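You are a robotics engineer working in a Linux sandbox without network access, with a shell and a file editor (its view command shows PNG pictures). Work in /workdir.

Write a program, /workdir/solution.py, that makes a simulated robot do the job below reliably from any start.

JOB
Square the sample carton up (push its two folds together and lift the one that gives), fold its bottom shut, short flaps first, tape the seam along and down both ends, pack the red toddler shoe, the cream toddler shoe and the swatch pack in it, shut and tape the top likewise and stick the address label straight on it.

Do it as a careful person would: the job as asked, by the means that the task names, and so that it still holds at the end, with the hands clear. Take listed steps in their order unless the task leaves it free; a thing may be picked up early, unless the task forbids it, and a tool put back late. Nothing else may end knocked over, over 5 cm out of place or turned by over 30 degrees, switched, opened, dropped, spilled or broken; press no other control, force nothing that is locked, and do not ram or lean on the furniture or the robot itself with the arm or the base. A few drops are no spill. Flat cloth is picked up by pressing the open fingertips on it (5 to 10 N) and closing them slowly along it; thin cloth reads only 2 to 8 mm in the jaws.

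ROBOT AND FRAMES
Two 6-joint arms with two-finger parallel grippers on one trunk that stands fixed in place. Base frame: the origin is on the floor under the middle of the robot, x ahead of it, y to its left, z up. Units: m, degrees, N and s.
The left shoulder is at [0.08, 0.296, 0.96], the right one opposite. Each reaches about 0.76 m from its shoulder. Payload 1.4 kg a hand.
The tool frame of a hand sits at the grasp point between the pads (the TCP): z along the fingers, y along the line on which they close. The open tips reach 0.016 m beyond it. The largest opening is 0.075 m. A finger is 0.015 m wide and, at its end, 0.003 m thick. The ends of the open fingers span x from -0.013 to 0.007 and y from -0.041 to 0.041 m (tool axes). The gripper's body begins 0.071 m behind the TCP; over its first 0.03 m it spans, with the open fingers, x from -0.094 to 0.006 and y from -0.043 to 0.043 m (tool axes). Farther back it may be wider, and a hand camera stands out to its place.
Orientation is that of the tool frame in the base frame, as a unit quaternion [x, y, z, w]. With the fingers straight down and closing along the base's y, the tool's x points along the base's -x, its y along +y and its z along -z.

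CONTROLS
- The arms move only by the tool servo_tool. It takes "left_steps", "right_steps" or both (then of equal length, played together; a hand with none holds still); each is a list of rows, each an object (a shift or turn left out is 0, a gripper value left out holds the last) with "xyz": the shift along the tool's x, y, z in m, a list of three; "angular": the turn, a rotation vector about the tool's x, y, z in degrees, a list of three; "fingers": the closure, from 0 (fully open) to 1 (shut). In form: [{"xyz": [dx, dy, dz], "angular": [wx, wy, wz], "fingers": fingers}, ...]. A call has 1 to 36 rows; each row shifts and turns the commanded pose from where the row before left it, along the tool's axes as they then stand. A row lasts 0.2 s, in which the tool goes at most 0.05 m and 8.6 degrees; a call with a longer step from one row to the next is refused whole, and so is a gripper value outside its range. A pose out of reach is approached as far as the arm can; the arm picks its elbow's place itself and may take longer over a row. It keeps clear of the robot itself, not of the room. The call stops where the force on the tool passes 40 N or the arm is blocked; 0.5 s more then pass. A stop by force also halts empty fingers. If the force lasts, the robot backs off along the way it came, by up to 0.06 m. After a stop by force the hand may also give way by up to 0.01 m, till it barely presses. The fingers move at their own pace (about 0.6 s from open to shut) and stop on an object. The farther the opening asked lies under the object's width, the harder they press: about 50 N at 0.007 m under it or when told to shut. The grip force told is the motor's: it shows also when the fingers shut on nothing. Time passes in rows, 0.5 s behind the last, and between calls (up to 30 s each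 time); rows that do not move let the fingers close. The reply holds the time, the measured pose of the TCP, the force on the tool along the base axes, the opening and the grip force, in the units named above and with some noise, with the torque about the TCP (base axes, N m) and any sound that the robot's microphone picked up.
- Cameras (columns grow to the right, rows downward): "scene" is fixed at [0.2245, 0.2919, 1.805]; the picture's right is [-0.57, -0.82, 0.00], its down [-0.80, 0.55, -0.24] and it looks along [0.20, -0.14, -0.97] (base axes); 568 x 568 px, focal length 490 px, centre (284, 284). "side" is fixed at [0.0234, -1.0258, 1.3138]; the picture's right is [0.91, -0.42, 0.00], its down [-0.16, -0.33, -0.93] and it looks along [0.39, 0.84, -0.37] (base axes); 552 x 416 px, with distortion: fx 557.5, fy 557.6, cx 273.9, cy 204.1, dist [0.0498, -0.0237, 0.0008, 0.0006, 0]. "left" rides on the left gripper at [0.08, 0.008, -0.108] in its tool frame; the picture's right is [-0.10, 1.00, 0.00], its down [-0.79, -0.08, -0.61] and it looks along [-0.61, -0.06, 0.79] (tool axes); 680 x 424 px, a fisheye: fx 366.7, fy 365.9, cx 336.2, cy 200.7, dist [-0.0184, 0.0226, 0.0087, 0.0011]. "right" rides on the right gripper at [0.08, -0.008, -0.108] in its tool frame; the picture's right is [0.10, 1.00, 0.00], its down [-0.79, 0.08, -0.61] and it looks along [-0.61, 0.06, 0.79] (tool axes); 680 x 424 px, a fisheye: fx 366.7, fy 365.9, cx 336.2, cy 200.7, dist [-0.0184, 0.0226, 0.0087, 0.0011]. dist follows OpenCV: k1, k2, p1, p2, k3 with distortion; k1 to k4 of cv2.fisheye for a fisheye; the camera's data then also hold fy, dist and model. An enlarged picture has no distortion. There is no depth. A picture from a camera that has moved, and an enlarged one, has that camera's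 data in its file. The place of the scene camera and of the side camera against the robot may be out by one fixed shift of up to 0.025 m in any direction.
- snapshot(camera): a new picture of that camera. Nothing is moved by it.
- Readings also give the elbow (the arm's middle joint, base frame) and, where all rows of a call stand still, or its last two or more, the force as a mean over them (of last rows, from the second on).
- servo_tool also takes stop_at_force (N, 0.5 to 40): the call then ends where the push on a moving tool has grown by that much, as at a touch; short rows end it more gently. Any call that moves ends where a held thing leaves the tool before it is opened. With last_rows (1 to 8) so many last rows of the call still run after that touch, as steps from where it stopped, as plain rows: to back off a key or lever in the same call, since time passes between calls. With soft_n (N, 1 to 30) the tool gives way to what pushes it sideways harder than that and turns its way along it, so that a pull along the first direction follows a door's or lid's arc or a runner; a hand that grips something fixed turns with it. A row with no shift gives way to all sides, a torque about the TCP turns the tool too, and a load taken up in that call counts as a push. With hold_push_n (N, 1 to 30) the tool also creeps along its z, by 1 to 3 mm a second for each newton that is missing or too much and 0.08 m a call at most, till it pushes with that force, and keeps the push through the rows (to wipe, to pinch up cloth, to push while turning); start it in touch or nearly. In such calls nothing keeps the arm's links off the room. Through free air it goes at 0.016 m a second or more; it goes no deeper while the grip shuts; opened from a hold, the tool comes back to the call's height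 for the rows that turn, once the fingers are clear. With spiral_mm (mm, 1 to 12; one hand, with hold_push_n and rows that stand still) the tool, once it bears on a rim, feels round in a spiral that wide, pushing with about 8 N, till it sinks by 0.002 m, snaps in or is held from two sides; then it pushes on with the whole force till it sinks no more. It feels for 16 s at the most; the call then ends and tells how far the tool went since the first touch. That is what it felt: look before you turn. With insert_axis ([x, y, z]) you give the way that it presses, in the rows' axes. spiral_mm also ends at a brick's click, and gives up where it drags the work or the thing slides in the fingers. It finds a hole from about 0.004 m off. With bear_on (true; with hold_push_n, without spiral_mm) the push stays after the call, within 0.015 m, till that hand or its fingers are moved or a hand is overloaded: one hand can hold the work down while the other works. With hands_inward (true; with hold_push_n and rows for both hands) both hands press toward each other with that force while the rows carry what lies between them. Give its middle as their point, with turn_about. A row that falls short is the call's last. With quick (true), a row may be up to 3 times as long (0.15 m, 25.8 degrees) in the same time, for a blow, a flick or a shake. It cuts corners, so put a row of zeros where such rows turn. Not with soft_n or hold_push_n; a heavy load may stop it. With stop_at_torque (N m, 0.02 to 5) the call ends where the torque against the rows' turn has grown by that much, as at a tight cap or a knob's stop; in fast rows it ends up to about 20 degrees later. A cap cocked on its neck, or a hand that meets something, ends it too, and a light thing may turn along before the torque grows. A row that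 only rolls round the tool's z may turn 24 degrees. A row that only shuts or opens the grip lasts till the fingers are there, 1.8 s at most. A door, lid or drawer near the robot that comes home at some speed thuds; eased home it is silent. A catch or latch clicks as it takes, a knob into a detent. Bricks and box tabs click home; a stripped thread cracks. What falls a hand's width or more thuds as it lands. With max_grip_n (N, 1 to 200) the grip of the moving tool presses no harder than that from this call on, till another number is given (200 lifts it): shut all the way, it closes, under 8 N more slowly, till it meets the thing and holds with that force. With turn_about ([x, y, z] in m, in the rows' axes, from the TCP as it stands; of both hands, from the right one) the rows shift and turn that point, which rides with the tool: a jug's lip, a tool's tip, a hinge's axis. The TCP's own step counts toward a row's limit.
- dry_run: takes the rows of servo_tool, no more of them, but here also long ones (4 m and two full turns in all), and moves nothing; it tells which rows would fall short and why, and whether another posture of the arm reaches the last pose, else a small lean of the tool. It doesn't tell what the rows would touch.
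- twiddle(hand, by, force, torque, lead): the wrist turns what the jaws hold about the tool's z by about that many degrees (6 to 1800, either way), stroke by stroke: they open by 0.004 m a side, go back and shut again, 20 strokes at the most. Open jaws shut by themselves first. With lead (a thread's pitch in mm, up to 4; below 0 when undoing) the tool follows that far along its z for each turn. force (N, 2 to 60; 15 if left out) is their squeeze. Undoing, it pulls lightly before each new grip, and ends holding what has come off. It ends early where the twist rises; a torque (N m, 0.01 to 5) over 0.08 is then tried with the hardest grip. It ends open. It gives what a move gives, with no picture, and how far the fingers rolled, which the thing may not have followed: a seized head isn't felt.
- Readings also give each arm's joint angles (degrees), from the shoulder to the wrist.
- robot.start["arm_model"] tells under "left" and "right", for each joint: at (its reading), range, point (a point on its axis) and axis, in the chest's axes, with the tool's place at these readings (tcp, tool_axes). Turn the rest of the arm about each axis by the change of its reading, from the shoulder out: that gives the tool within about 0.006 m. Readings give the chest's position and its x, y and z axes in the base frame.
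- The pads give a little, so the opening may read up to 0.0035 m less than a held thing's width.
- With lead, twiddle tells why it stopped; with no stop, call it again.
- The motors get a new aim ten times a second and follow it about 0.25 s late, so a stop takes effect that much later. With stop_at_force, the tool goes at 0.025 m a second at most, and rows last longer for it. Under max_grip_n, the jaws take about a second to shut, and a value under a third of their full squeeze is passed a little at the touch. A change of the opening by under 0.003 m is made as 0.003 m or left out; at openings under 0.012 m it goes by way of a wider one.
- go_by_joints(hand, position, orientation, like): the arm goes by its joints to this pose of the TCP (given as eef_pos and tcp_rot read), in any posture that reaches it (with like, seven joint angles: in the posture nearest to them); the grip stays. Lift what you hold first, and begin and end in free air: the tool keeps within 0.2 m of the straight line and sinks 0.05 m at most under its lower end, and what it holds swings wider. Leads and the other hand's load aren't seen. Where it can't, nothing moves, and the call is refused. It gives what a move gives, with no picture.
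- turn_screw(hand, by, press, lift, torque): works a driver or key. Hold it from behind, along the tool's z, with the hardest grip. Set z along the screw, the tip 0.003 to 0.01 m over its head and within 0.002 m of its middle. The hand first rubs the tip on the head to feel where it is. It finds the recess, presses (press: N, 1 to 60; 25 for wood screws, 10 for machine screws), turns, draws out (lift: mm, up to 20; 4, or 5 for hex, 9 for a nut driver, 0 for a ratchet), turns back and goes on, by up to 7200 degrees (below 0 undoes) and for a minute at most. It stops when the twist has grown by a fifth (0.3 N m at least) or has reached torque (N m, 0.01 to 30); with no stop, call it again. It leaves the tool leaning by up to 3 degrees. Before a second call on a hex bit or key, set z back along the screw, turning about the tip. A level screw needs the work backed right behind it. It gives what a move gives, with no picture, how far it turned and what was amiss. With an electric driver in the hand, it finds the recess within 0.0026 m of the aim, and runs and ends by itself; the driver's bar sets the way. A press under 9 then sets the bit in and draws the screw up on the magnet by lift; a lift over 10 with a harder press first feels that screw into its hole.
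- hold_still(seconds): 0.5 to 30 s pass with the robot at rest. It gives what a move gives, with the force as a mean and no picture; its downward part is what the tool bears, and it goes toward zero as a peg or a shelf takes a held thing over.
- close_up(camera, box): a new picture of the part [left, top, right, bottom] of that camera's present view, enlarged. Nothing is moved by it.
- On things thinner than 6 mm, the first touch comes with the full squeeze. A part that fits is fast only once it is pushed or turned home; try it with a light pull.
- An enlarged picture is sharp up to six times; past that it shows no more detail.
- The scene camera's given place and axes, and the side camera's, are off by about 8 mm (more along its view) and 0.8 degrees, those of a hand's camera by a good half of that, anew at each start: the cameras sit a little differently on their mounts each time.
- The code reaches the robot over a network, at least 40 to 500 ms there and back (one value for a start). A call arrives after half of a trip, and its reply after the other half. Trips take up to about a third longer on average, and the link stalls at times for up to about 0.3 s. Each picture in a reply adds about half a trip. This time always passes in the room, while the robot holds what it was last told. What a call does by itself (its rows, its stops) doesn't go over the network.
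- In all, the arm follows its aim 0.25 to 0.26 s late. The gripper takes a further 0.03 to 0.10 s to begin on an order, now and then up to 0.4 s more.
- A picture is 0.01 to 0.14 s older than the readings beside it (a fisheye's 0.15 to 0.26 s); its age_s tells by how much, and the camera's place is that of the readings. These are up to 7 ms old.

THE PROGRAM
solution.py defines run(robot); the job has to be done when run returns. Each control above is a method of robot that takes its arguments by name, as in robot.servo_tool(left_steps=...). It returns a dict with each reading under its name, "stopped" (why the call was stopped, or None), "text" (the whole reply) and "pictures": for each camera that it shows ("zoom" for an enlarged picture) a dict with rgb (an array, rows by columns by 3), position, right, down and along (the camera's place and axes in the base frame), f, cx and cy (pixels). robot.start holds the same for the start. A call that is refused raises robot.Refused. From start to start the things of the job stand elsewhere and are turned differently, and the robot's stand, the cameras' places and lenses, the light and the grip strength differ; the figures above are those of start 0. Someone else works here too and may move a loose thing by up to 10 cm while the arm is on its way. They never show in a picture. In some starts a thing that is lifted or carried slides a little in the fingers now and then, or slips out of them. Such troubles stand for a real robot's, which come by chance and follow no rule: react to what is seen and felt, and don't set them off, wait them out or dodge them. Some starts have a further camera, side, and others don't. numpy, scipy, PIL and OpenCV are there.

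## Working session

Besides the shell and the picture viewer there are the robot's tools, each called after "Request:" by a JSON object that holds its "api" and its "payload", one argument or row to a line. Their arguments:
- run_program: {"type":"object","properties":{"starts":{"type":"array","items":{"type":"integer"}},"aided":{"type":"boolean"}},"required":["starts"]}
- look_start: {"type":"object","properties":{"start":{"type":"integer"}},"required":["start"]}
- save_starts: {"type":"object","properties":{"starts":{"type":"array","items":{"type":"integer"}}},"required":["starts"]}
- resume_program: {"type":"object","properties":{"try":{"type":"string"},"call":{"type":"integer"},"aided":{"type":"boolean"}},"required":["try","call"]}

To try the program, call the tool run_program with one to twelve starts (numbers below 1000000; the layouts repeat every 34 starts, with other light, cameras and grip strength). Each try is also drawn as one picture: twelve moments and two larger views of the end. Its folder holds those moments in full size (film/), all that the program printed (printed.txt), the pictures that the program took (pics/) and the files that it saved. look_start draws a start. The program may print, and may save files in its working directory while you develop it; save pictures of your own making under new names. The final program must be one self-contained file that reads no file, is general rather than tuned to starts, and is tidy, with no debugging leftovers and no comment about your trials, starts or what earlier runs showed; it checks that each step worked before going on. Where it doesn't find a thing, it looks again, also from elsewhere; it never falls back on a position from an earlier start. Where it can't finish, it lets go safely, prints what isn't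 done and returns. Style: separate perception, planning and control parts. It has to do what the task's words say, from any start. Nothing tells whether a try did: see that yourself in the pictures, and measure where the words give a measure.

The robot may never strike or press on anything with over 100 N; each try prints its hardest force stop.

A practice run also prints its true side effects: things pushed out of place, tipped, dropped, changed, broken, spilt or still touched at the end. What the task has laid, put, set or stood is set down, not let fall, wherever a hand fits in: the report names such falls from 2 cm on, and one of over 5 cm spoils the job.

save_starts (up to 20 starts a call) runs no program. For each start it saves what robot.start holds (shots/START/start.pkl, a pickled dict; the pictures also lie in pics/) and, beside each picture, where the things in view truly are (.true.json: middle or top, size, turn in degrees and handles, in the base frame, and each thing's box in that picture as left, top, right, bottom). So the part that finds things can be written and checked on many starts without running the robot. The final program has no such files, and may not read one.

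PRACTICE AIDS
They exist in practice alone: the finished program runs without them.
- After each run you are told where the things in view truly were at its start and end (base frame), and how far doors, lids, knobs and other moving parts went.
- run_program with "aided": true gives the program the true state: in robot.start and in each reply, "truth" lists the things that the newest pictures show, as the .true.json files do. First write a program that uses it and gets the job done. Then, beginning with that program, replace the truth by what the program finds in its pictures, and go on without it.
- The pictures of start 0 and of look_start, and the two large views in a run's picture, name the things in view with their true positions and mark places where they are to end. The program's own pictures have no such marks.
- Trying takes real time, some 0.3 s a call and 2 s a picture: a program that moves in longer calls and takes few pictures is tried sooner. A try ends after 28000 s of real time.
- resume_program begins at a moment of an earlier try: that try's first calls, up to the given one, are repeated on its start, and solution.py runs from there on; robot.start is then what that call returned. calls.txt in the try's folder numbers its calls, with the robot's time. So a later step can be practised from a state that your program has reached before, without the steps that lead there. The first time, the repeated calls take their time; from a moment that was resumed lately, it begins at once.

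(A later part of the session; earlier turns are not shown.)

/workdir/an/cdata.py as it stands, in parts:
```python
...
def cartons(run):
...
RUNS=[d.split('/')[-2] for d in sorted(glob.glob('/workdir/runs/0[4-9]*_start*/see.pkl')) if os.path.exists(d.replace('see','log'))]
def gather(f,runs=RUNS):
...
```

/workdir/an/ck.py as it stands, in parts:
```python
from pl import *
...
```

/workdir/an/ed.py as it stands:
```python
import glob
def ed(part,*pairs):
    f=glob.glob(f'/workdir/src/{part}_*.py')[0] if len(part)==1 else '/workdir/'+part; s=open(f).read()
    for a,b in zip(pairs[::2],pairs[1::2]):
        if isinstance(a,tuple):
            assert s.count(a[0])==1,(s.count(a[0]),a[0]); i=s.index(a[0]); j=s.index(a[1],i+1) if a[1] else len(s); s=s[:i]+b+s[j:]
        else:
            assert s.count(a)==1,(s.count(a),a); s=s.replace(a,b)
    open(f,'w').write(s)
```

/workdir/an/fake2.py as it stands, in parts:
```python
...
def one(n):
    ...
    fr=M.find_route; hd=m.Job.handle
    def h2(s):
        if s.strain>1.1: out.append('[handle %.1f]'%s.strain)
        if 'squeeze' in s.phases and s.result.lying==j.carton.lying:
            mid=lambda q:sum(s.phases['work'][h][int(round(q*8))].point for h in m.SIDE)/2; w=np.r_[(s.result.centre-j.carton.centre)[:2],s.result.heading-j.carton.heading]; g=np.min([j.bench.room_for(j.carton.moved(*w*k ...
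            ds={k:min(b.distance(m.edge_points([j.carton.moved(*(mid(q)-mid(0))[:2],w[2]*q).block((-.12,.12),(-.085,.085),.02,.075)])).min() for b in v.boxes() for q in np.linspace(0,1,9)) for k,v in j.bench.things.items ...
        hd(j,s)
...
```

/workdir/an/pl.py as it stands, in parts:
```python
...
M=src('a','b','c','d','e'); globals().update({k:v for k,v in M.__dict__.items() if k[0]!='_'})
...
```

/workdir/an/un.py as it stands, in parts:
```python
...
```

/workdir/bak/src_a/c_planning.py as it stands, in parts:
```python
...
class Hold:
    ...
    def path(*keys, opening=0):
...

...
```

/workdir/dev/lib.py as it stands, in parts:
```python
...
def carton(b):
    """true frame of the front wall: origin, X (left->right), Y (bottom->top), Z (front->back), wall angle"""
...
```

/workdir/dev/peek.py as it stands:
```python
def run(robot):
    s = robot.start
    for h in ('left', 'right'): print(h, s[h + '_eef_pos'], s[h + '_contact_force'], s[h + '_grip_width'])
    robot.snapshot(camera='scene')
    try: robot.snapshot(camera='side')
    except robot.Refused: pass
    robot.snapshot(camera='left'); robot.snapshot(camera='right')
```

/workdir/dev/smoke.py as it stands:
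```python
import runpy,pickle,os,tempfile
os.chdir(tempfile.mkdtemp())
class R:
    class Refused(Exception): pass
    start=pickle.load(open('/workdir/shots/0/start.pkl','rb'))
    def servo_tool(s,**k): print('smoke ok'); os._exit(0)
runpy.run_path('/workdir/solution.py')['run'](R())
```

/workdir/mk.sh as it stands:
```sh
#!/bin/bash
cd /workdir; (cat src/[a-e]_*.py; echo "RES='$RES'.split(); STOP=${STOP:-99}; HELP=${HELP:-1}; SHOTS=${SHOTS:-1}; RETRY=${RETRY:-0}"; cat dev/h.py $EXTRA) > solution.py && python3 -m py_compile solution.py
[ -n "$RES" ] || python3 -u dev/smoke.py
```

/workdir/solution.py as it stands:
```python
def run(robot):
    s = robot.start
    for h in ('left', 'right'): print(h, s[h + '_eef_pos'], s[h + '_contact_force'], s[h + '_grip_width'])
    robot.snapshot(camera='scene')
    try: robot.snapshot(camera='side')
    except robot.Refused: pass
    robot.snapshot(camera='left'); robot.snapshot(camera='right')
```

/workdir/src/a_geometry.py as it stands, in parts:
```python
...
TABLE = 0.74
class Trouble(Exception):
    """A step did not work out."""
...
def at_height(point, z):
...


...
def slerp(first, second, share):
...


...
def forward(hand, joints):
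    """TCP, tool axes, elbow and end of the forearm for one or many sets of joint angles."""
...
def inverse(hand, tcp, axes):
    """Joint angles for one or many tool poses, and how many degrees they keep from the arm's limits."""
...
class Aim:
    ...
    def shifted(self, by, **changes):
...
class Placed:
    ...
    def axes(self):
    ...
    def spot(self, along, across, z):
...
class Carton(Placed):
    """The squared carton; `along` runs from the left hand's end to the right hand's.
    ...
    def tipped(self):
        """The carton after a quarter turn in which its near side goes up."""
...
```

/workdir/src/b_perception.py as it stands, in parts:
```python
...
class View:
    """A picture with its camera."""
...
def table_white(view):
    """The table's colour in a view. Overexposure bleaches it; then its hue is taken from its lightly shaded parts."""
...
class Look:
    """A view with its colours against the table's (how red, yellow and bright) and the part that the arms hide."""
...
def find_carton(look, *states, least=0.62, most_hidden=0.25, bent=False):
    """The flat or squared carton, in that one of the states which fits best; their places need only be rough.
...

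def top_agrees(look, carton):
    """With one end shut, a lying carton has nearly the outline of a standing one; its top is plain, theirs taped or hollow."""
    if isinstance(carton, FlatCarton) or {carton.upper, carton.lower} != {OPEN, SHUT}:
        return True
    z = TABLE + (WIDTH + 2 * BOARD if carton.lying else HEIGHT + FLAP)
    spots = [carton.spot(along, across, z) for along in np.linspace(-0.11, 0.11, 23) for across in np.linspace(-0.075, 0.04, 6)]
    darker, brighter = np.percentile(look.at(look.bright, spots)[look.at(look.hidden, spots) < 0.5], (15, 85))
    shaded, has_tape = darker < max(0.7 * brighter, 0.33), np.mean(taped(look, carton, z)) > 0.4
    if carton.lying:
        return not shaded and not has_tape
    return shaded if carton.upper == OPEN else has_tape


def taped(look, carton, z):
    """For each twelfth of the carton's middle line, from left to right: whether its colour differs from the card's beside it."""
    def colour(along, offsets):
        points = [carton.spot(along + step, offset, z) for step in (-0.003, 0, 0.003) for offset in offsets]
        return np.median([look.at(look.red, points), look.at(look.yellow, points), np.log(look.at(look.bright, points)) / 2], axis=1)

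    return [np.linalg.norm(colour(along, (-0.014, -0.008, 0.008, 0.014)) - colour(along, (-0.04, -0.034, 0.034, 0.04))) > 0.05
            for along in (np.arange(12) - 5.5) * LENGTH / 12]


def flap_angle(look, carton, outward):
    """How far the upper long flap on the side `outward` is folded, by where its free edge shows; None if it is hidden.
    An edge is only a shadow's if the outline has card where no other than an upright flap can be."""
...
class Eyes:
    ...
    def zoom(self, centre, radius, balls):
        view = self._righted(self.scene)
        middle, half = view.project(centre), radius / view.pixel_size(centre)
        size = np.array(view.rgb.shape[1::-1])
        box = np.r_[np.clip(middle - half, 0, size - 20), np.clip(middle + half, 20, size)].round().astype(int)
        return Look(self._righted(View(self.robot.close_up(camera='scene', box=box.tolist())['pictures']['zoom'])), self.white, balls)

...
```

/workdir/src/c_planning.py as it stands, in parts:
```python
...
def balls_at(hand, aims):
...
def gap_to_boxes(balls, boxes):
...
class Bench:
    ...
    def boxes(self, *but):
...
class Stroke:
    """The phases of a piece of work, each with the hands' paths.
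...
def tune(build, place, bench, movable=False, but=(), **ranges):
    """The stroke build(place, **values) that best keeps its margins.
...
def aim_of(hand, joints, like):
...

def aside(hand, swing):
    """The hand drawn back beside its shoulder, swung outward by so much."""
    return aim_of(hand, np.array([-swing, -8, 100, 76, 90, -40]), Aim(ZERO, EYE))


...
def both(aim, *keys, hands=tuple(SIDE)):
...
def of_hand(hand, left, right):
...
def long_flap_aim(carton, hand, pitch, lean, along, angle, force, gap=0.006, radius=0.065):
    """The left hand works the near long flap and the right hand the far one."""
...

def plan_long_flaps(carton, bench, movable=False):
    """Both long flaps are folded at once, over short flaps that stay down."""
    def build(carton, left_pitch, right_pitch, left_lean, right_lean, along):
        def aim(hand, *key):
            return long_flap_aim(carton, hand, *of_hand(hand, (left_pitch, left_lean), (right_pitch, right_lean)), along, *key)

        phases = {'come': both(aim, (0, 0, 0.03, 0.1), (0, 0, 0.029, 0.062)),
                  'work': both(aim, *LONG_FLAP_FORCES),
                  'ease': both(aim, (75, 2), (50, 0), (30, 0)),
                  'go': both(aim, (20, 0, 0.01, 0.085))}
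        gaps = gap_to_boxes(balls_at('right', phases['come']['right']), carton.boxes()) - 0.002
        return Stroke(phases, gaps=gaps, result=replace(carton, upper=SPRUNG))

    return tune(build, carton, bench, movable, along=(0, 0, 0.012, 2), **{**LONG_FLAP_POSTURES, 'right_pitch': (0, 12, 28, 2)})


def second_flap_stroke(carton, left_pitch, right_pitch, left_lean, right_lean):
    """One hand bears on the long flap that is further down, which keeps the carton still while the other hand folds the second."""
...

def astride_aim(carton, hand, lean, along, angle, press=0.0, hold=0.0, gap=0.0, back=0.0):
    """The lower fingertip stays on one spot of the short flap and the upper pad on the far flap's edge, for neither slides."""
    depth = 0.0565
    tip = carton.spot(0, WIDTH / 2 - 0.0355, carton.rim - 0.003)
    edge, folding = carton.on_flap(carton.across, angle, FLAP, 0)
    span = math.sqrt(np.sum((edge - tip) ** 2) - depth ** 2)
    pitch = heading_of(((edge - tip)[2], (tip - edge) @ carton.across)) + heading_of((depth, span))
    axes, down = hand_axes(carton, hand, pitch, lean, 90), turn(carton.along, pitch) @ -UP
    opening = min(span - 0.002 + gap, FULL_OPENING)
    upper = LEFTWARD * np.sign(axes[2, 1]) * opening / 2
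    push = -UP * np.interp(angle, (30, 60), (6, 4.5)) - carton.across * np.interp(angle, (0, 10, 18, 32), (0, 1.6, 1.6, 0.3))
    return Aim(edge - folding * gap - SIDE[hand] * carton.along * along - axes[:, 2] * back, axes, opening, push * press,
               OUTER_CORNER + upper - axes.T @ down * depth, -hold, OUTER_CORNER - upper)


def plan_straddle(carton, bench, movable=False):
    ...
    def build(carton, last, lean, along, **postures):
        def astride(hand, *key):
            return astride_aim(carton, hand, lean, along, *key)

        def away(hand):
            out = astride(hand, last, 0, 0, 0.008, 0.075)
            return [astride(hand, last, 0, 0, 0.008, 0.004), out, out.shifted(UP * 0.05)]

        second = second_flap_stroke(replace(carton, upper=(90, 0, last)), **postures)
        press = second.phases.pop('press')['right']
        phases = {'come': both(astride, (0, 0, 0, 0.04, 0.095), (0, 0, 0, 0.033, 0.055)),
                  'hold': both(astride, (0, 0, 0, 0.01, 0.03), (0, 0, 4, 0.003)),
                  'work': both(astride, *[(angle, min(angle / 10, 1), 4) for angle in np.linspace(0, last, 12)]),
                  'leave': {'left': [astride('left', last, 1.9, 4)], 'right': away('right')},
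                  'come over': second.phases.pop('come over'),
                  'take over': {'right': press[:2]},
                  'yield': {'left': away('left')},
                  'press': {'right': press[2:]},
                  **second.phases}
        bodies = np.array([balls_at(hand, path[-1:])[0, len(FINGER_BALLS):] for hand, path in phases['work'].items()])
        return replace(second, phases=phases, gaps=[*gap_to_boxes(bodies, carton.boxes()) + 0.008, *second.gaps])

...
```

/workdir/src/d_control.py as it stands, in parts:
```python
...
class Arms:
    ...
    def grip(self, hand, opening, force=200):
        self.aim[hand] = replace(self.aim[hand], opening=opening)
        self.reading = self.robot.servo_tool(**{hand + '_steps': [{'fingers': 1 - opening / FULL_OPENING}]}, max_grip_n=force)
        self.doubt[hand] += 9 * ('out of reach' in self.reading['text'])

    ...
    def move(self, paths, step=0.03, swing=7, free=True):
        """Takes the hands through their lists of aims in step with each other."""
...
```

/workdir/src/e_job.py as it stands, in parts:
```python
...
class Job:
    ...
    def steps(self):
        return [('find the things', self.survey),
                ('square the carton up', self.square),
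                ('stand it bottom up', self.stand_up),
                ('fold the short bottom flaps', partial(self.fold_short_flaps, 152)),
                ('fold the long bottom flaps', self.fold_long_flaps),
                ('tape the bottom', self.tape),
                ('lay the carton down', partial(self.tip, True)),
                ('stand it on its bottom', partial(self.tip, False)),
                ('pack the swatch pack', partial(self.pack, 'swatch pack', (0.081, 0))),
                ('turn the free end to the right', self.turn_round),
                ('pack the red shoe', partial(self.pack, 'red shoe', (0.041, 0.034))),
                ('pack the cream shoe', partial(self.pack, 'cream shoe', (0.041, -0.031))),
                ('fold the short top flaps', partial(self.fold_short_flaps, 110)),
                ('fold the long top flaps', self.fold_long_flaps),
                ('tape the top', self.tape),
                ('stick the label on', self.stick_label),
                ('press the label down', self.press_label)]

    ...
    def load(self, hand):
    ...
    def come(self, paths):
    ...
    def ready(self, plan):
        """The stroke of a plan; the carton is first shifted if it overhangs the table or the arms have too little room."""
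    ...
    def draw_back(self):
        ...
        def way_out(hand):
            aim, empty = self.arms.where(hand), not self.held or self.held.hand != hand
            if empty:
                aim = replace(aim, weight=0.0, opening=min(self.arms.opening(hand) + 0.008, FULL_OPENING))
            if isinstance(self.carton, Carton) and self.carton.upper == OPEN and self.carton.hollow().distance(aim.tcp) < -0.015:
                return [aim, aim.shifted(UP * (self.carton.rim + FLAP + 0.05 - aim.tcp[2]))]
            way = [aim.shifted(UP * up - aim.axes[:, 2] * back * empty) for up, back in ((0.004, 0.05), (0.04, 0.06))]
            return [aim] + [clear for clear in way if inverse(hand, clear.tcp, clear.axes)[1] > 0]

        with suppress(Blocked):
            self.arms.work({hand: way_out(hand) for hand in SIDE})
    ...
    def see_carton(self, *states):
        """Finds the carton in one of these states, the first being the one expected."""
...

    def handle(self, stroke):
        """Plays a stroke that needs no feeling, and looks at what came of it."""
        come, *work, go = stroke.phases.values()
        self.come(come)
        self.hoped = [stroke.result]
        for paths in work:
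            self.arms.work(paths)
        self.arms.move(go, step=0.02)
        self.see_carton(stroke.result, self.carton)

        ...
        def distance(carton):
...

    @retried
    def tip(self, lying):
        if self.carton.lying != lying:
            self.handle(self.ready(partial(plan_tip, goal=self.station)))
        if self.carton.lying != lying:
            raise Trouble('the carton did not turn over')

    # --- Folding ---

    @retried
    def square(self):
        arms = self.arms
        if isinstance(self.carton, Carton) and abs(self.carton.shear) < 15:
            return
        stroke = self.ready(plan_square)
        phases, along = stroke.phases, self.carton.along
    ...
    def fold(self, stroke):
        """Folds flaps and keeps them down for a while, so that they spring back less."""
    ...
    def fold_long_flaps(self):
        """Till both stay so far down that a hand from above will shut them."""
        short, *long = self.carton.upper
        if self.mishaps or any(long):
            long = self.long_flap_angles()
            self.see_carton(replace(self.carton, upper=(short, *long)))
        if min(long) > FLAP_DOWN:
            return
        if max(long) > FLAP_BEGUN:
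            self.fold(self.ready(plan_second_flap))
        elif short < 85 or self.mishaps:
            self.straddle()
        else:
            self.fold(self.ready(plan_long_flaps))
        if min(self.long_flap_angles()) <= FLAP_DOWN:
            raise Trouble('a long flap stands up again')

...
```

```bash
cd /workdir/an && cat > top3.py <<'E'
from cdata import *
def feats(look,c):
    z = TABLE + (M.WIDTH + 2 * M.BOARD if c.lying else M.HEIGHT + M.FLAP)
    def br(acr):
        sp=[c.spot(a,b,z) for a in np.linspace(-.11,.11,23) for b in acr]
        return look.at(look.bright,sp)[look.at(look.hidden,sp)<.5]
    a=np.percentile(br(np.linspace(-.075,.04,6)),(15,85))
    s=[np.percentile(br(sg*np.linspace(.042,.075,4)),(10,50,90)) for sg in (-1,1)]
    b=np.percentile(br(np.r_[-np.linspace(.042,.075,4),np.linspace(.042,.075,4)]),(10,90))
    return [a[0]/a[1],a[0],b[0]/b[1],b[0],min(q[0]/q[2] for q in s),np.mean(M.taped(look,c,z))]
def f(run):
    out=[]
    for call,get,args,fo,t,T in cartons(run):
        if fo is None or not isinstance(fo,M.Carton) or {fo.upper,fo.lower}!={M.OPEN,M.SHUT}: continue
        try: out.append((run,call,'lying' if fo.lying else 'open' if fo.upper==M.OPEN else 'shut',feats(get(),fo)))
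        except Exception as e: pass
    return out
if __name__=='__main__':
    R=gather(f,[r for r in RUNS if r>='061']); pickle.dump(R,open('top3.pkl','wb'))
    for k in ('shut','lying','open'):
        X=np.array([r[3] for r in R if r[2]==k]); print(k,len(X)); print(np.percentile(X,(0,1,5,50,95,99,100),axis=0).round(2))
E
time python3 top3.py; python3 - <<'E'
import sys; sys.path.insert(0,'/workdir/an')
from un import *
from top3 import feats
def ul(run,n):
    f=glob.glob(f'/workdir/runs/{run}/pics/{n:03d}_*.png')[0]; d=json.load(open(f[:-4]+'.json')); d['rgb']=cv2.imread(f)[...,::-1]; return M.View(d)
w=M.table_white(ul('098_start214',36))
for n in (319,322):
    look=M.Look(ul('098_start214',n),w)
    c=M.Carton(np.array([.42,-.1,TABLE]),-85,M.SHUT,M.OPEN); ta=M.top_agrees; M.top_agrees=lambda *a:True
    fo=M.find_carton(look,c); M.top_agrees=ta; print(fo,np.round(feats(look,fo),2))
E
```

```text
shut 402
[[0.53 0.4  0.76 0.42 0.75 0.58]
 [0.57 0.41 0.77 0.44 0.77 0.58]
 [0.66 0.44 0.79 0.45 0.79 0.58]
 [0.85 0.51 0.86 0.51 0.88 0.67]
 [0.91 0.57 0.92 0.57 0.95 1.  ]
 [0.93 0.61 0.92 0.62 0.95 1.  ]
 [0.93 0.63 0.93 0.63 0.96 1.  ]]
lying 68
[[0.87 0.47 0.54 0.32 0.13 0.  ]
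 [0.87 0.47 0.54 0.33 0.37 0.  ]
 [0.87 0.49 0.56 0.33 0.52 0.  ]
 [0.91 0.53 0.58 0.52 0.62 0.  ]
 [0.93 0.57 0.67 0.57 0.65 0.  ]
 [0.95 0.58 0.71 0.58 0.7  0.  ]
 [0.96 0.59 0.75 0.59 0.71 0.  ]]
open 643
[[0.21 0.07 0.2  0.06 0.12 0.  ]
 [0.23 0.09 0.21 0.08 0.15 0.08]
 [0.27 0.1  0.22 0.09 0.19 0.25]
 [0.34 0.14 0.29 0.13 0.29 0.83]
 [0.47 0.21 0.37 0.17 0.44 0.92]
 [0.53 0.26 0.4  0.18 0.51 1.  ]
 [0.56 0.28 0.45 0.21 0.63 1.  ]]
Carton(centre=array([ 0.3909, -0.1164,  0.74  ]), heading=np.float64(-95.30411136569552), upper=(90, 90, 90), lower=(0, 0, 0), lying=False, shear=0.0) [0.33 0.14 0.28 0.11 0.3  0.75]
Carton(centre=array([ 0.3908, -0.1165,  0.74  ]), heading=np.float64(-95.33362435519516), upper=(90, 90, 90), lower=(0, 0, 0), lying=False, shear=0.0) [0.32 0.14 0.27 0.11 0.3  0.92]
real	0m28.351s
user	0m45.668s
sys	0m8.551s
```

```bash
cd /workdir && cat > an/pc.py <<'E'
"""pc.py RUN picnum before after -> the calls round a picture"""
import sys,glob,os
r,n,a,b=sys.argv[1],*map(int,sys.argv[2:5])
P=sorted({int(os.path.basename(f).split('_')[0]) for f in glob.glob(f'/workdir/runs/{r}/pics/*.png')})[1:]
L=open(f'/workdir/runs/{r}/calls.txt').read().splitlines(); C=[i for i,l in enumerate(L) if 'close_up' in l or 'snapshot' in l]
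m=dict(zip(C,P)); i=C[P.index(n)]
print(' | '.join(L[k].replace('servo_tool','').replace(' s ','s')+(' pic%d'%m[k] if k in m else '') for k in range(i-a,min(i+b+1,len(L)))))
E
python3 an/pc.py 098_start214 319 9 4
```

```text
265 755.5sclose_up pic310 | 266 759.4s | 267 761.6s | 268 762.9s | 269 764.3s | 270 766.4s | 271 772.8s | 272 775.1s | 273 776.8s | 274 777.1sclose_up pic319 | 275 779.9s | 276 785.0s | 277 785.3sclose_up pic322 | 278 793.0s
```

Request:
{"api": "resume_program", "payload": {
  "try": "098_start214",
  "call": 270
}}

```text
start 214: the program ran to its end; ended at 768 s after 4 calls; force stops 0; side effects: parcel right is still touched; parcel left is still touched; picture: runs/102_start214/film.png
truly, at the start (base frame, m): toddler shoe middle [0.318, 0.299, 0.762], turned 175.0 degrees; sample carton inside top [0.302, -0.075, 0.828], turned -97.0 degrees; toddler shoe middle [0.48, 0.311, 0.763], turned 55.0 degrees; swatch pack middle [0.625, 0.227, 0.752], turned 16.0 degrees; address label middle [0.284, -0.442, 0.815], turned -93.0 degrees; sample carton left bottom flap middle [0.261, -0.035, 0.749], turned to 0.0 degrees (shut 90.0, open 0.0); sample carton front bottom flap middle [0.253, -0.07, 0.742], turned to 0.0 degrees (shut 90.0, open 0.0); sample carton left wall middle [0.35, -0.045, 0.749], turned to 2.0 degrees (shut 90.0, open 0.0); sample carton back bottom flap middle [0.234, -0.238, 0.752], turned to 0.0 degrees (shut 90.0, open 0.0); sample carton left top flap middle [0.439, -0.056, 0.749], turned to 0.0 degrees (shut 90.0, open 0.0); sample carton back wall middle [0.327, -0.249, 0.752], turned to 178.0 degrees (shut 90.0, open 0.0); sample carton front top flap middle [0.439, -0.091, 0.742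], turned to 0.0 degrees (shut 90.0, open 0.0); sample carton right bottom flap middle [0.233, -0.274, 0.745], turned to -0.0 degrees (shut 90.0, open 0.0); red tape gun middle [0.408, 0.106, 0.769], turned 4.0 degrees; sample carton back top flap middle [0.42, -0.26, 0.752], turned to 0.0 degrees (shut 90.0, open 0.0); sample carton right top flap middle [0.412, -0.294, 0.745], turned to -0.0 degrees (shut 90.0, open 0.0)
truly, at the end (base frame, m): sample carton middle [0.484, -0.201, 0.878], turned 66.0 degrees; toddler shoe middle [0.318, 0.299, 0.762], turned 175.0 degrees; sample carton inside top [0.404, -0.166, 0.922], turned 66.0 degrees; toddler shoe middle [0.48, 0.311, 0.763], turned 55.0 degrees; swatch pack middle [0.625, 0.227, 0.752], turned 16.0 degrees; address label middle [0.284, -0.442, 0.815], turned -93.0 degrees; sample carton right wall middle [0.453, -0.055, 0.879], turned to 90.4 degrees (shut 90.0, open 0.0); sample carton left wall middle [0.355, -0.278, 0.877], turned to 90.4 degrees (shut 90.0, open 0.0); sample carton right bottom flap middle [0.436, -0.095, 0.918], turned to 99.6 degrees (shut 90.0, open 0.0); sample carton left top flap middle [0.355, -0.277, 0.787], turned to 0.1 degrees (shut 90.0, open 0.0); sample carton left bottom flap middle [0.372, -0.239, 0.919], turned to 96.5 degrees (shut 90.0, open 0.0); sample carton right top flap middle [0.454, -0.055, 0.789], turned to 0.0 degrees (shut 90.0, open 0.0); sample carton back bottom flap middle [0.364, -0.15, 0.928], turned to 90.6 degrees (shut 90.0, open 0.0); sample carton back wall middle [0.324, -0.132, 0.878], turned to 89.6 degrees (shut 90.0, open 0.0); sample carton front bottom flap middle [0.444, -0.184, 0.928], turned to 90.7 degrees (shut 90.0, open 0.0);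 sample carton back top flap middle [0.324, -0.131, 0.784], turned to -0.6 degrees (shut 90.0, open 0.0)
truly, parts that move: sample carton left bottom flap turns from 90 (shut) to 0 (open) degrees: 0 at the start, 0 to 152 on the way, 96.5 at the end; sample carton front bottom flap turns from 90 (shut) to 0 (open) degrees: 0 at the start, 0 to 90.7 on the way, 90.7 at the end; sample carton left wall turns from 90 (shut) to 0 (open) degrees: 2 at the start, 2 to 135 on the way, 90.4 at the end; sample carton back bottom flap turns from 90 (shut) to 0 (open) degrees: 0 at the start, -7 to 90.6 on the way, 90.6 at the end; sample carton left top flap turns from 90 (shut) to 0 (open) degrees: 0 at the start, 0 to 0.1 on the way, 0.1 at the end; sample carton back wall turns from 90 (shut) to 0 (open) degrees: 178 at the start, 45 to 178 on the way, 89.6 at the end; sample carton front top flap turns from 90 (shut) to 0 (open) degrees: 0 at the start, -0.1 to 4.3 on the way, 1.9 at the end; sample carton right bottom flap turns from 90 (shut) to 0 (open) degrees: -0 at the start, -0 to 163.4 on the way, 99.6 at the end
left [0.4477, -0.044, 0.863] [4.2, 10.1, 1.4] 0.0
right [0.3363, -0.2797, 0.8566] [-3.8, -8.8, -0.4] 0.0
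```

Request:
{"api": "resume_program", "payload": {
  "try": "098_start214",
  "call": 271
}}

```text
start 214: the program ran to its end; ended at 774 s after 4 calls; force stops 0; side effects: parcel right is still touched; parcel left is still touched; picture: runs/103_start214/film.png
truly, at the start (base frame, m): toddler shoe middle [0.318, 0.299, 0.762], turned 175.0 degrees; sample carton inside top [0.302, -0.075, 0.828], turned -97.0 degrees; toddler shoe middle [0.48, 0.311, 0.763], turned 55.0 degrees; swatch pack middle [0.625, 0.227, 0.752], turned 16.0 degrees; address label middle [0.284, -0.442, 0.815], turned -93.0 degrees; sample carton left bottom flap middle [0.261, -0.035, 0.749], turned to 0.0 degrees (shut 90.0, open 0.0); sample carton front bottom flap middle [0.253, -0.07, 0.742], turned to 0.0 degrees (shut 90.0, open 0.0); sample carton left wall middle [0.35, -0.045, 0.749], turned to 2.0 degrees (shut 90.0, open 0.0); sample carton back bottom flap middle [0.234, -0.238, 0.752], turned to 0.0 degrees (shut 90.0, open 0.0); sample carton left top flap middle [0.439, -0.056, 0.749], turned to 0.0 degrees (shut 90.0, open 0.0); sample carton back wall middle [0.327, -0.249, 0.752], turned to 178.0 degrees (shut 90.0, open 0.0); sample carton front top flap middle [0.439, -0.091, 0.742], turned to 0.0 degrees (shut 90.0, open 0.0); sample carton right bottom flap middle [0.233, -0.274, 0.745], turned to -0.0 degrees (shut 90.0, open 0.0); red tape gun middle [0.408, 0.106, 0.769], turned 4.0 degrees; sample carton back top flap middle [0.42, -0.26, 0.752], turned to 0.0 degrees (shut 90.0, open 0.0); sample carton right top flap middle [0.412, -0.294, 0.745], turned to -0.0 degrees (shut 90.0, open 0.0)
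truly, at the end (base frame, m): sample carton middle [0.328, -0.125, 0.775], turned 82.0 degrees; toddler shoe middle [0.318, 0.299, 0.762], turned 175.0 degrees; toddler shoe middle [0.48, 0.311, 0.763], turned 55.0 degrees; swatch pack middle [0.625, 0.227, 0.752], turned 16.0 degrees; address label middle [0.284, -0.442, 0.815], turned -93.0 degrees; sample carton right wall middle [0.403, -0.014, 0.84], turned to 90.4 degrees (shut 90.0, open 0.0); sample carton left wall middle [0.369, -0.255, 0.84], turned to 90.4 degrees (shut 90.0, open 0.0); sample carton right bottom flap middle [0.426, -0.06, 0.812], turned to 98.2 degrees (shut 90.0, open 0.0); sample carton right top flap middle [0.337, -0.004, 0.9], turned to 0.0 degrees (shut 90.0, open 0.0); sample carton left top flap middle [0.303, -0.245, 0.9], turned to 0.1 degrees (shut 90.0, open 0.0); red tape gun middle [0.41, 0.101, 0.769], turned 3.0 degrees; sample carton back wall middle [0.444, -0.143, 0.904], turned to 89.6 degrees (shut 90.0, open 0.0); sample carton front top flap middle [0.26, -0.116, 0.839], turned to 1.3 degrees (shut 90.0, open 0.0); sample carton back top flap middle [0.376, -0.133, 0.967], turned to -0.6 degrees (shut 90.0, open 0.0); label feeder middle [0.31, -0.443, 0.777], turned -93.0 degrees; carton leaflet middle [0.722, -0.114, 0.873], turned -101.0 degrees
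truly, parts that move: sample carton left bottom flap turns from 90 (shut) to 0 (open) degrees: 0 at the start, 0 to 96.5 on the way, 96.1 at the end; sample carton front bottom flap turns from 90 (shut) to 0 (open) degrees: 0 at the start, 0 to 90.7 on the way, 90.7 at the end; sample carton left wall turns from 90 (shut) to 0 (open) degrees: 2 at the start, 2 to 90.4 on the way, 90.4 at the end; sample carton back bottom flap turns from 90 (shut) to 0 (open) degrees: 0 at the start, 0 to 90.6 on the way, 90.6 at the end; sample carton left top flap turns from 90 (shut) to 0 (open) degrees: 0 at the start, 0 to 0.1 on the way, 0.1 at the end; sample carton back wall turns from 90 (shut) to 0 (open) degrees: 178 at the start, 89.6 to 178 on the way, 89.6 at the end; sample carton front top flap turns from 90 (shut) to 0 (open) degrees: 0 at the start, 0 to 1.3 on the way, 1.3 at the end; sample carton right bottom flap turns from 90 (shut) to 0 (open) degrees: -0 at the start, -0 to 99.6 on the way, 98.2 at the end
left [0.394, -0.0031, 0.8423] [-5.2, 12.3, 1.7] 0.0
right [0.3593, -0.2633, 0.8464] [-3.8, -8.4, 2.3] 0.0
```

```bash
cd /workdir && cat > an/pk.py <<'E'
"""pk.py RUN... -> the last pictures of peek runs"""
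import cv2,glob,sys,numpy as np
rows=[]
for r in sys.argv[1:]:
    ims=[]
    for f in sorted(glob.glob(f'/workdir/runs/{r}_start*/pics/*.png'))[-4:]:
        im=cv2.imread(f)
        if 'scene' in f: h,w=im.shape[:2]; im=im[h//5:4*h//5,w//5:4*w//5]
        ims.append(cv2.resize(im,(int(im.shape[1]*300/im.shape[0]),300)))
    rows.append(np.hstack(ims))
cv2.imwrite('/workdir/pics/a.png',np.vstack(rows))
E
python3 an/pk.py 102 103
```

```text
(no output)
```

View /workdir/pics/a.png

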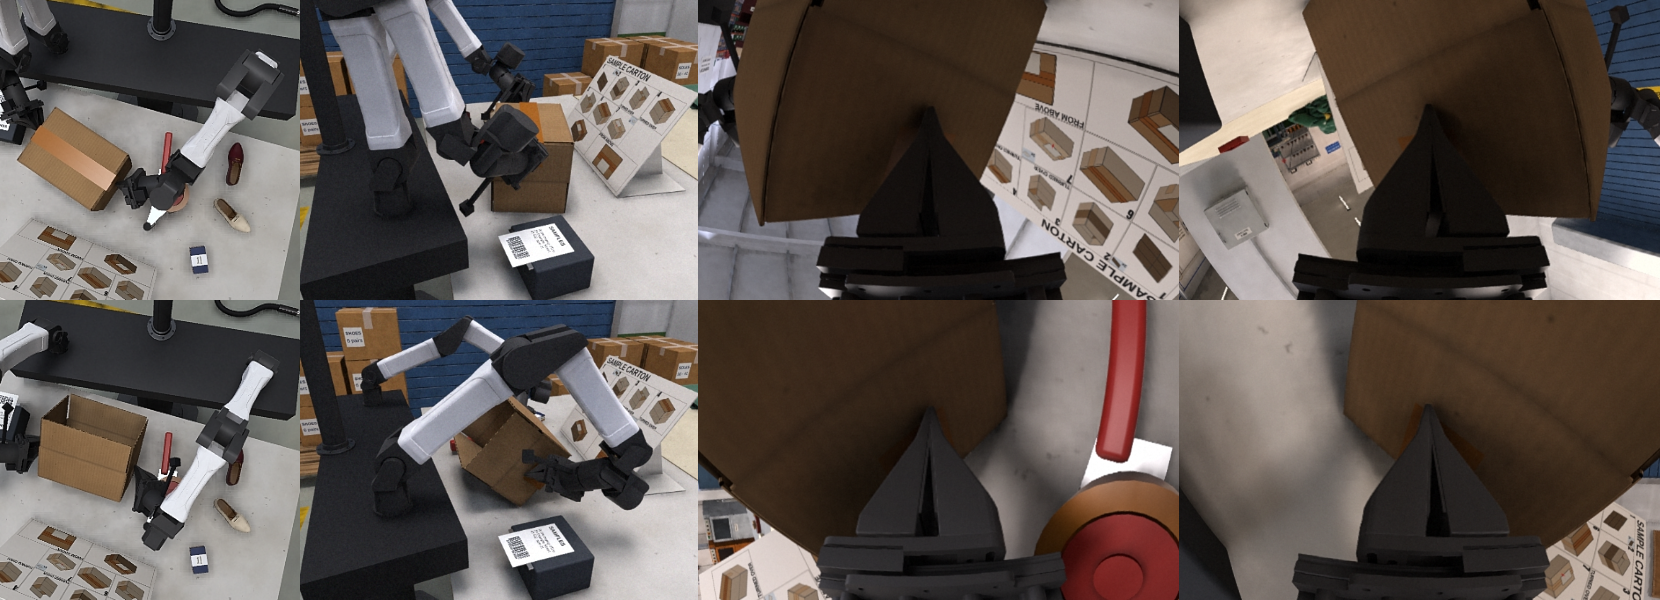

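```bash
cd /workdir/an && cat > crease.py <<'E'
from cdata import *
def f(run):
    out=[]
    for call,get,args,fo,t,T in cartons(run):
        if fo is None or not isinstance(fo,M.Carton) or {fo.upper,fo.lower}!={M.OPEN,M.SHUT} or not fo.lying: continue
        look=get(); z=TABLE+M.WIDTH+2*M.BOARD
        out.append([np.median(look.at(look.bright,[fo.spot(a,b,z) for a in np.linspace(-.1,.1,21)])) for b in -.0505+np.arange(-8,26,2)/1000])
    return out
if __name__=='__main__':
    X=np.array(gather(f,[r for r in RUNS if r>='061'])); X/=np.median(X,1,keepdims=True); print(np.percentile(X,(0,50,100),axis=0).round(2)); print(np.bincount(X.argmin(1)))
    d=X[:,2:7].min(1)-X[:,10:15].min(1); print(np.sort(d).round(3))
E
python3 crease.py; sed -n '/^def inverse/,/^def jacobian/p' ../src/a_geometry.py | head -40; grep -n "^JOINT_LOW" ../src/a_geometry.py
```

```text
[[0.97 0.92 0.89 0.89 0.88 0.89 0.9  0.95 0.99 0.99 0.99 0.99 0.98 0.98 0.99 0.99 0.99]
 [1.   1.   0.97 0.93 0.9  0.92 0.97 1.   1.01 1.01 1.01 1.   1.   1.   1.   1.   1.01]
 [1.03 1.01 1.   0.99 0.97 1.01 1.02 1.04 1.03 1.02 1.02 1.02 1.02 1.02 1.02 1.02 1.03]]
[ 0  0  1 11 46  9  1]
[-0.116 -0.114 -0.112 -0.111 -0.109 -0.108 -0.107 -0.107 -0.107 -0.106 -0.106 -0.105 -0.104 -0.104 -0.104 -0.103 -0.103 -0.103 -0.102 -0.102 -0.101 -0.101 -0.1   -0.1
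 -0.1   -0.099 -0.099 -0.099 -0.099 -0.099 -0.098 -0.098 -0.098 -0.098 -0.098 -0.098 -0.097 -0.097 -0.097 -0.096 -0.096 -0.096 -0.095 -0.095 -0.095 -0.094 -0.093 -0.093
 -0.093 -0.093 -0.093 -0.092 -0.092 -0.091 -0.091 -0.09  -0.09  -0.088 -0.087 -0.087 -0.087 -0.087 -0.085 -0.085 -0.083 -0.082 -0.081 -0.079]
def inverse(hand, tcp, axes):
    """Joint angles for one or many tool poses, and how many degrees they keep from the arm's limits."""
    side = SIDE[hand]
    wrist = tcp - axes @ WRIST_TO_TCP - arm_base(hand)
    swing = np.degrees(np.arctan2(wrist[..., 1], wrist[..., 0]))
    local = turn(UP, -swing) @ axes
    x, z = local[..., 0], local[..., 2]
    pitch = (np.arctan2(z[..., 0], z[..., 2]) + np.pi / 4) % (2 * np.pi) - np.pi / 4
    unrolled = np.stack([np.cos(pitch), 0 * pitch, -np.sin(pitch)], -1)
    roll = np.arctan2((x * np.cross(z, unrolled)).sum(-1), (x * unrolled).sum(-1))
    out = np.hypot(wrist[..., 0], wrist[..., 1]) - SHOULDER_OFFSET - WRIST_LINK * np.sin(pitch)
    rise = wrist[..., 2] - WRIST_LINK * np.cos(pitch)
    reach = np.hypot(out, rise)
    bend = np.arccos(np.clip((reach ** 2 - UPPER_ARM ** 2 - FOREARM ** 2) / (2 * UPPER_ARM * FOREARM), -1, 0.998))
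    shoulder = np.arctan2(out, rise) - np.arctan2(FOREARM * np.sin(bend), UPPER_ARM + FOREARM * np.cos(bend))
    elbow = bend + math.radians(FOREARM_CRANK)
    sideways = np.pi / 2 + side * np.arcsin(np.clip(z[..., 1], -1, 1))
    joints = np.degrees(np.stack([0 * roll, shoulder, elbow, pitch - shoulder - elbow, sideways, -side * roll], -1))
    joints[..., 0] = -side * swing
    slack = np.minimum(joints - JOINT_LOW, JOINT_HIGH - joints).min(-1)
    return joints, np.minimum(slack, (UPPER_ARM + FOREARM - 0.003 - reach) * 800)


def jacobian(hand, joints):
111:JOINT_LOW = np.array([-148, -88, 2, -88, 2, -118.0])
```

```bash
cd /workdir/an && python3 - <<'E'
from ed import ed
ed('b',('def top_agrees','def taped'),'''def top_agrees(look, carton):
    """With one end shut, the carton has nearly the same outline whichever way up. Its top tells: hollow, taped, or plain with a crease."""
    def brightness(acrosses):
        spots = [carton.spot(along, across, z) for along in np.linspace(-0.11, 0.11, 23) for across in acrosses]
        return look.at(look.bright, spots)[look.at(look.hidden, spots) < 0.5]

    def shaded(acrosses, ratio):
        darker, brighter = np.percentile(brightness(acrosses), (15, 85))
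        return darker < max(ratio * brighter, 0.33)

    def darkest_line(across):
        return min(np.median(brightness([across + offset])) for offset in np.linspace(-0.006, 0.006, 7))

    if isinstance(carton, FlatCarton) or {carton.upper, carton.lower} != {OPEN, SHUT}:
        return True
    z = TABLE + (WIDTH + 2 * BOARD if carton.lying else HEIGHT + FLAP)
    open_end, beside_seam = -1 if carton.upper == OPEN else 1, np.linspace(0.042, 0.075, 4)
    plain, has_tape = not shaded(open_end * np.linspace(-0.04, 0.075, 6), 0.7), np.mean(taped(look, carton, z)) > 0.4
    if carton.lying:
        return plain and not has_tape and darkest_line(open_end * HEIGHT / 2) < darkest_line(open_end * (FLAP - HEIGHT / 2))
    hollow = shaded(np.r_[-beside_seam, beside_seam], 0.62)
    return hollow and not plain if carton.upper == OPEN else has_tape and not hollow


''')
ed('c','''def aside(hand, swing):''','''def within_reach(hand, aim):
    """The aim with the fingers turned downward as far as the arm needs to get there."""
    swing, *_, roll = inverse(hand, aim.tcp, aim.axes)[0]
    easy = forward(hand, np.array([swing, 0, 90, 75, 90, 0.7 * roll]))[1]
    aims = [replace(aim, axes=slerp(aim.axes, easy, share)) for share in np.linspace(0, 1, 11)]
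    best = max(aims, key=lambda turned: min(inverse(hand, turned.tcp, turned.axes)[1], 1))
    return aim_of(hand, inverse(hand, best.tcp, best.axes)[0].clip(JOINT_LOW, JOINT_HIGH), aim)


def aside(hand, swing):''',
('def plan_long_flaps','def astride_aim'),'''def long_flaps_stroke(carton, left_pitch, right_pitch, left_lean, right_lean, backed=True):
    """One hand shuts the long flap that is further down, `backed` by the other hand low on the second flap, where that is stiff.
    Then it bears on its flap, which keeps the carton still while the other hand folds the second."""
    _, near, far = carton.upper
    (bearer, folder), (second, first) = ('left', 'right') if near > far + 8 else ('right', 'left'), (far, near) if near > far + 8 else (near, far)

    def aim(hand, *key, along=None):
        posture = of_hand(hand, (left_pitch, left_lean), (right_pitch, right_lean))
        return long_flap_aim(carton, hand, *posture, along or (0.035 if hand == bearer else -0.005), *key)

    def bear(angle, force, against=ZERO):
        return replace(aim(bearer, angle, 0, 0.006, 0.06), push=-UP * force - 0.6 * at_height(against, 0))

    def back(gap, radius=0.047, against=ZERO):
        force = max(abs(against @ carton.across) + 0.3 * against[2], 0)
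        return replace(aim(folder, second + 0.8 * force, 0, gap, radius, along=-0.04), push=SIDE[folder] * carton.across * force)

    if backed:
        shutting = [aim(bearer, *key) for key in [(first, 0)] + [key for key in LONG_FLAP_FORCES if key[0] > first]]
        phases = {'come': {bearer: [aim(bearer, first, 0, 0.03, 0.1), aim(bearer, first, 0, 0.029, 0.062)], folder: [back(0.04, 0.085), back(0.02)]},
                  'press': {bearer: shutting + [bear(90, 18)], folder: [back(0.006, against=aim.push) for aim in shutting]}}
    else:
        phases = {'come over': {bearer: [bear(first - 8, 0).shifted(UP * up) for up in (0.05, 0.02)]},
                  'press': {bearer: [bear(first, 0), bear(60, 8), bear(75, 11), bear(90, 18)]}}
    folding = [aim(folder, *key) for key in LONG_FLAP_FORCES]
    phases |= {'come round': {folder: [aim(folder, 0, 0, 0.03, 0.1), aim(folder, 0, 0, 0.025, 0.062)]},
               'fold': {folder: folding, bearer: [bear(90, 18, aim.push) for aim in folding]},
               'ease': both(aim, (90, 6), (75, 2), (50, 0), (30, 0)),
               'go': both(aim, (20, 0, 0.01, 0.085))}
    sweep = [box for angle in (30, 50, 70) for box in replace(carton, upper=(90, *of_hand(folder, (angle, 90), (90, angle)))).boxes()
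             if box.centre[2] > carton.top]
    gaps = [*gap_to_boxes(balls_at(bearer, phases['press'][bearer][-1:]), sweep)]
    if backed:
        gaps += [*gap_to_boxes(balls_at('right', phases['come']['right']), carton.boxes()) - 0.002]
    return Stroke(phases, gaps=gaps, result=replace(carton, upper=SPRUNG))


def plan_long_flaps(carton, bench, movable=False):
    return tune(long_flaps_stroke, carton, bench, movable, **{**LONG_FLAP_POSTURES, 'right_pitch': (0, 12, 28, 2)})


''','second_flap_stroke(replace(carton, upper=(90, 0, last)), **postures)','long_flaps_stroke(replace(carton, upper=(90, 0, last)), **postures, backed=False)')
ed('e','''            if isinstance(self.carton, Carton) and self.carton.upper == OPEN and self.carton.hollow().distance(aim.tcp) < -0.015:
                return [aim, aim.shifted(UP * (self.carton.rim + FLAP + 0.05 - aim.tcp[2]))]
            way = [aim.shifted(UP * up - aim.axes[:, 2] * back * empty) for up, back in ((0.004, 0.05), (0.04, 0.06))]
            return [aim] + [clear for clear in way if inverse(hand, clear.tcp, clear.axes)[1] > 0]
''','''            if isinstance(self.carton, Carton) and self.carton.upper == OPEN and self.carton.hollow().distance(aim.tcp) < -0.015:
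                way = [aim.shifted(UP * (self.carton.rim + FLAP + 0.05 - aim.tcp[2]))]
            else:
                way = [aim.shifted(UP * up - aim.axes[:, 2] * back * empty) for up, back in ((0.004, 0.05), (0.04, 0.06))]
            return [aim] + [within_reach(hand, clear) for clear in way]
''',
'''                ('lay the carton down', partial(self.tip, True)),
                ('stand it on its bottom', partial(self.tip, False)),
''','''                ('turn the carton over', self.turn_over),
''',
'''    def handle(self, stroke):
        """Plays a stroke that needs no feeling, and looks at what came of it."""
        come, *work, go = stroke.phases.values()
        self.come(come)
        self.hoped = [stroke.result]
''','''    def handle(self, stroke, *outcomes):
        """Plays a stroke that needs no feeling, and looks at what came of it: its result, another of the outcomes, or nothing."""
        come, *work, go = stroke.phases.values()
        self.come(come)
        self.hoped = [stroke.result, *outcomes]
''','''        self.arms.move(go, step=0.02)
        self.see_carton(stroke.result, self.carton)''','''        self.arms.move(go, step=0.02)
        self.see_carton(*self.hoped, self.carton)''',
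('    def tip(self, lying):','    # --- Folding ---'),'''    def turn_over(self):
        """By quarter turns, in which the carton may also roll on between the fingertips."""
        for _ in range(5):
            if self.carton.upper == OPEN and not self.carton.lying:
                return
            stroke = self.ready(partial(plan_tip, goal=self.station))
            self.handle(stroke, stroke.result.tipped())
        raise Trouble('the carton did not turn over')

''','''        if max(long) > FLAP_BEGUN:
            self.fold(self.ready(plan_second_flap))
        elif short < 85 or self.mishaps:
''','''        if max(long) <= FLAP_BEGUN and (short < 85 or self.mishaps):
''')
E
cat > top4.py <<'E'
from cdata import *
def f(run):
    out=[]
    for i,(call,get,args,fo,t,T) in enumerate(cartons(run)):
        if fo is None or not isinstance(fo,M.Carton) or {fo.upper,fo.lower}!={M.OPEN,M.SHUT}: continue
        look=get(); k='lying' if fo.lying else 'open' if fo.upper==M.OPEN else 'shut'
        if not M.top_agrees(look,fo): out.append((run,call,k,'rejected'))
        if len(args)>1 and args[0].lying!=args[1].lying:
            e=args[0]; g=M.find_carton(look,e,e.tipped(),args[1],least=.86); ok=g and (g.lying,g.upper)==(fo.lying,fo.upper)
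            w=M.find_carton(look,e.tipped(),args[1],e.tipped().tipped(),least=.8)
            out.append((k,'ok') if ok and not w else (run,call,k,bool(ok),w and (w.lying,w.upper)))
    return out
if __name__=='__main__':
    import collections; print(collections.Counter(gather(f,[r for r in RUNS if r>='072'])))
E
time python3 top4.py
```

```text
Counter({('open', 'ok'): 42, ('lying', 'ok'): 37, ('082_start151', 265, 'lying', False, None): 1, ('094_start185', 240, 'lying', False, None): 1, ('097_start195', 240, 'lying', False, None): 1, ('097_start196', 221, 'lying', False, None): 1, ('097_start205', 223, 'lying', False, None): 1})
real	2m37.879s
user	5m4.240s
sys	0m1.754s
```

```bash
cd /workdir/an && sed -i 's/least=.86/least=.8/; s/\[r for r in RUNS if r>=.072.\]/["082_start151","094_start185","097_start195","097_start196","097_start205"]/' top4.py && python3 top4.py && time python3 fake2.py 0 1 3 4 10 15 | cut -c1-250; cd .. && STOP=5 HELP=0 SHOTS=0 RETRY=1 ./mk.sh | tail -3
```

```text
Counter({('lying', 'ok'): 5, ('open', 'ok'): 5})
ERR TypeError one.<locals>.h2() takes 1 positional argument but 2 were given <module>:51 <module>:51 pmap:40 next:873 raise value
smoke ok
real	0m14.127s
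user	0m26.967s
sys	0m0.361s
```

```bash
cd /workdir/an && sed -i 's/def h2(s):/def h2(s,*o):/; s/hd(j,s)/hd(j,s,*o)/' fake2.py && time python3 fake2.py 0 1 3 4 10 15 | cut -c1-250
```

```text
0 cpu 40 calls 359 t 1252 
1 cpu 38 calls 354 t 1227 14: [high lab 1.10]
3 cpu 44 calls 374 t 1284 
4 cpu 47 calls 381 t 1302 8: [edge -48] [edge -48]
10 cpu 46 calls 376 t 1296 14: [high lab 1.07]
15 cpu 67 calls 368 t 1257 14: [strain 1.0]
real	2m36.349s
user	4m41.893s
sys	0m1.793s
```

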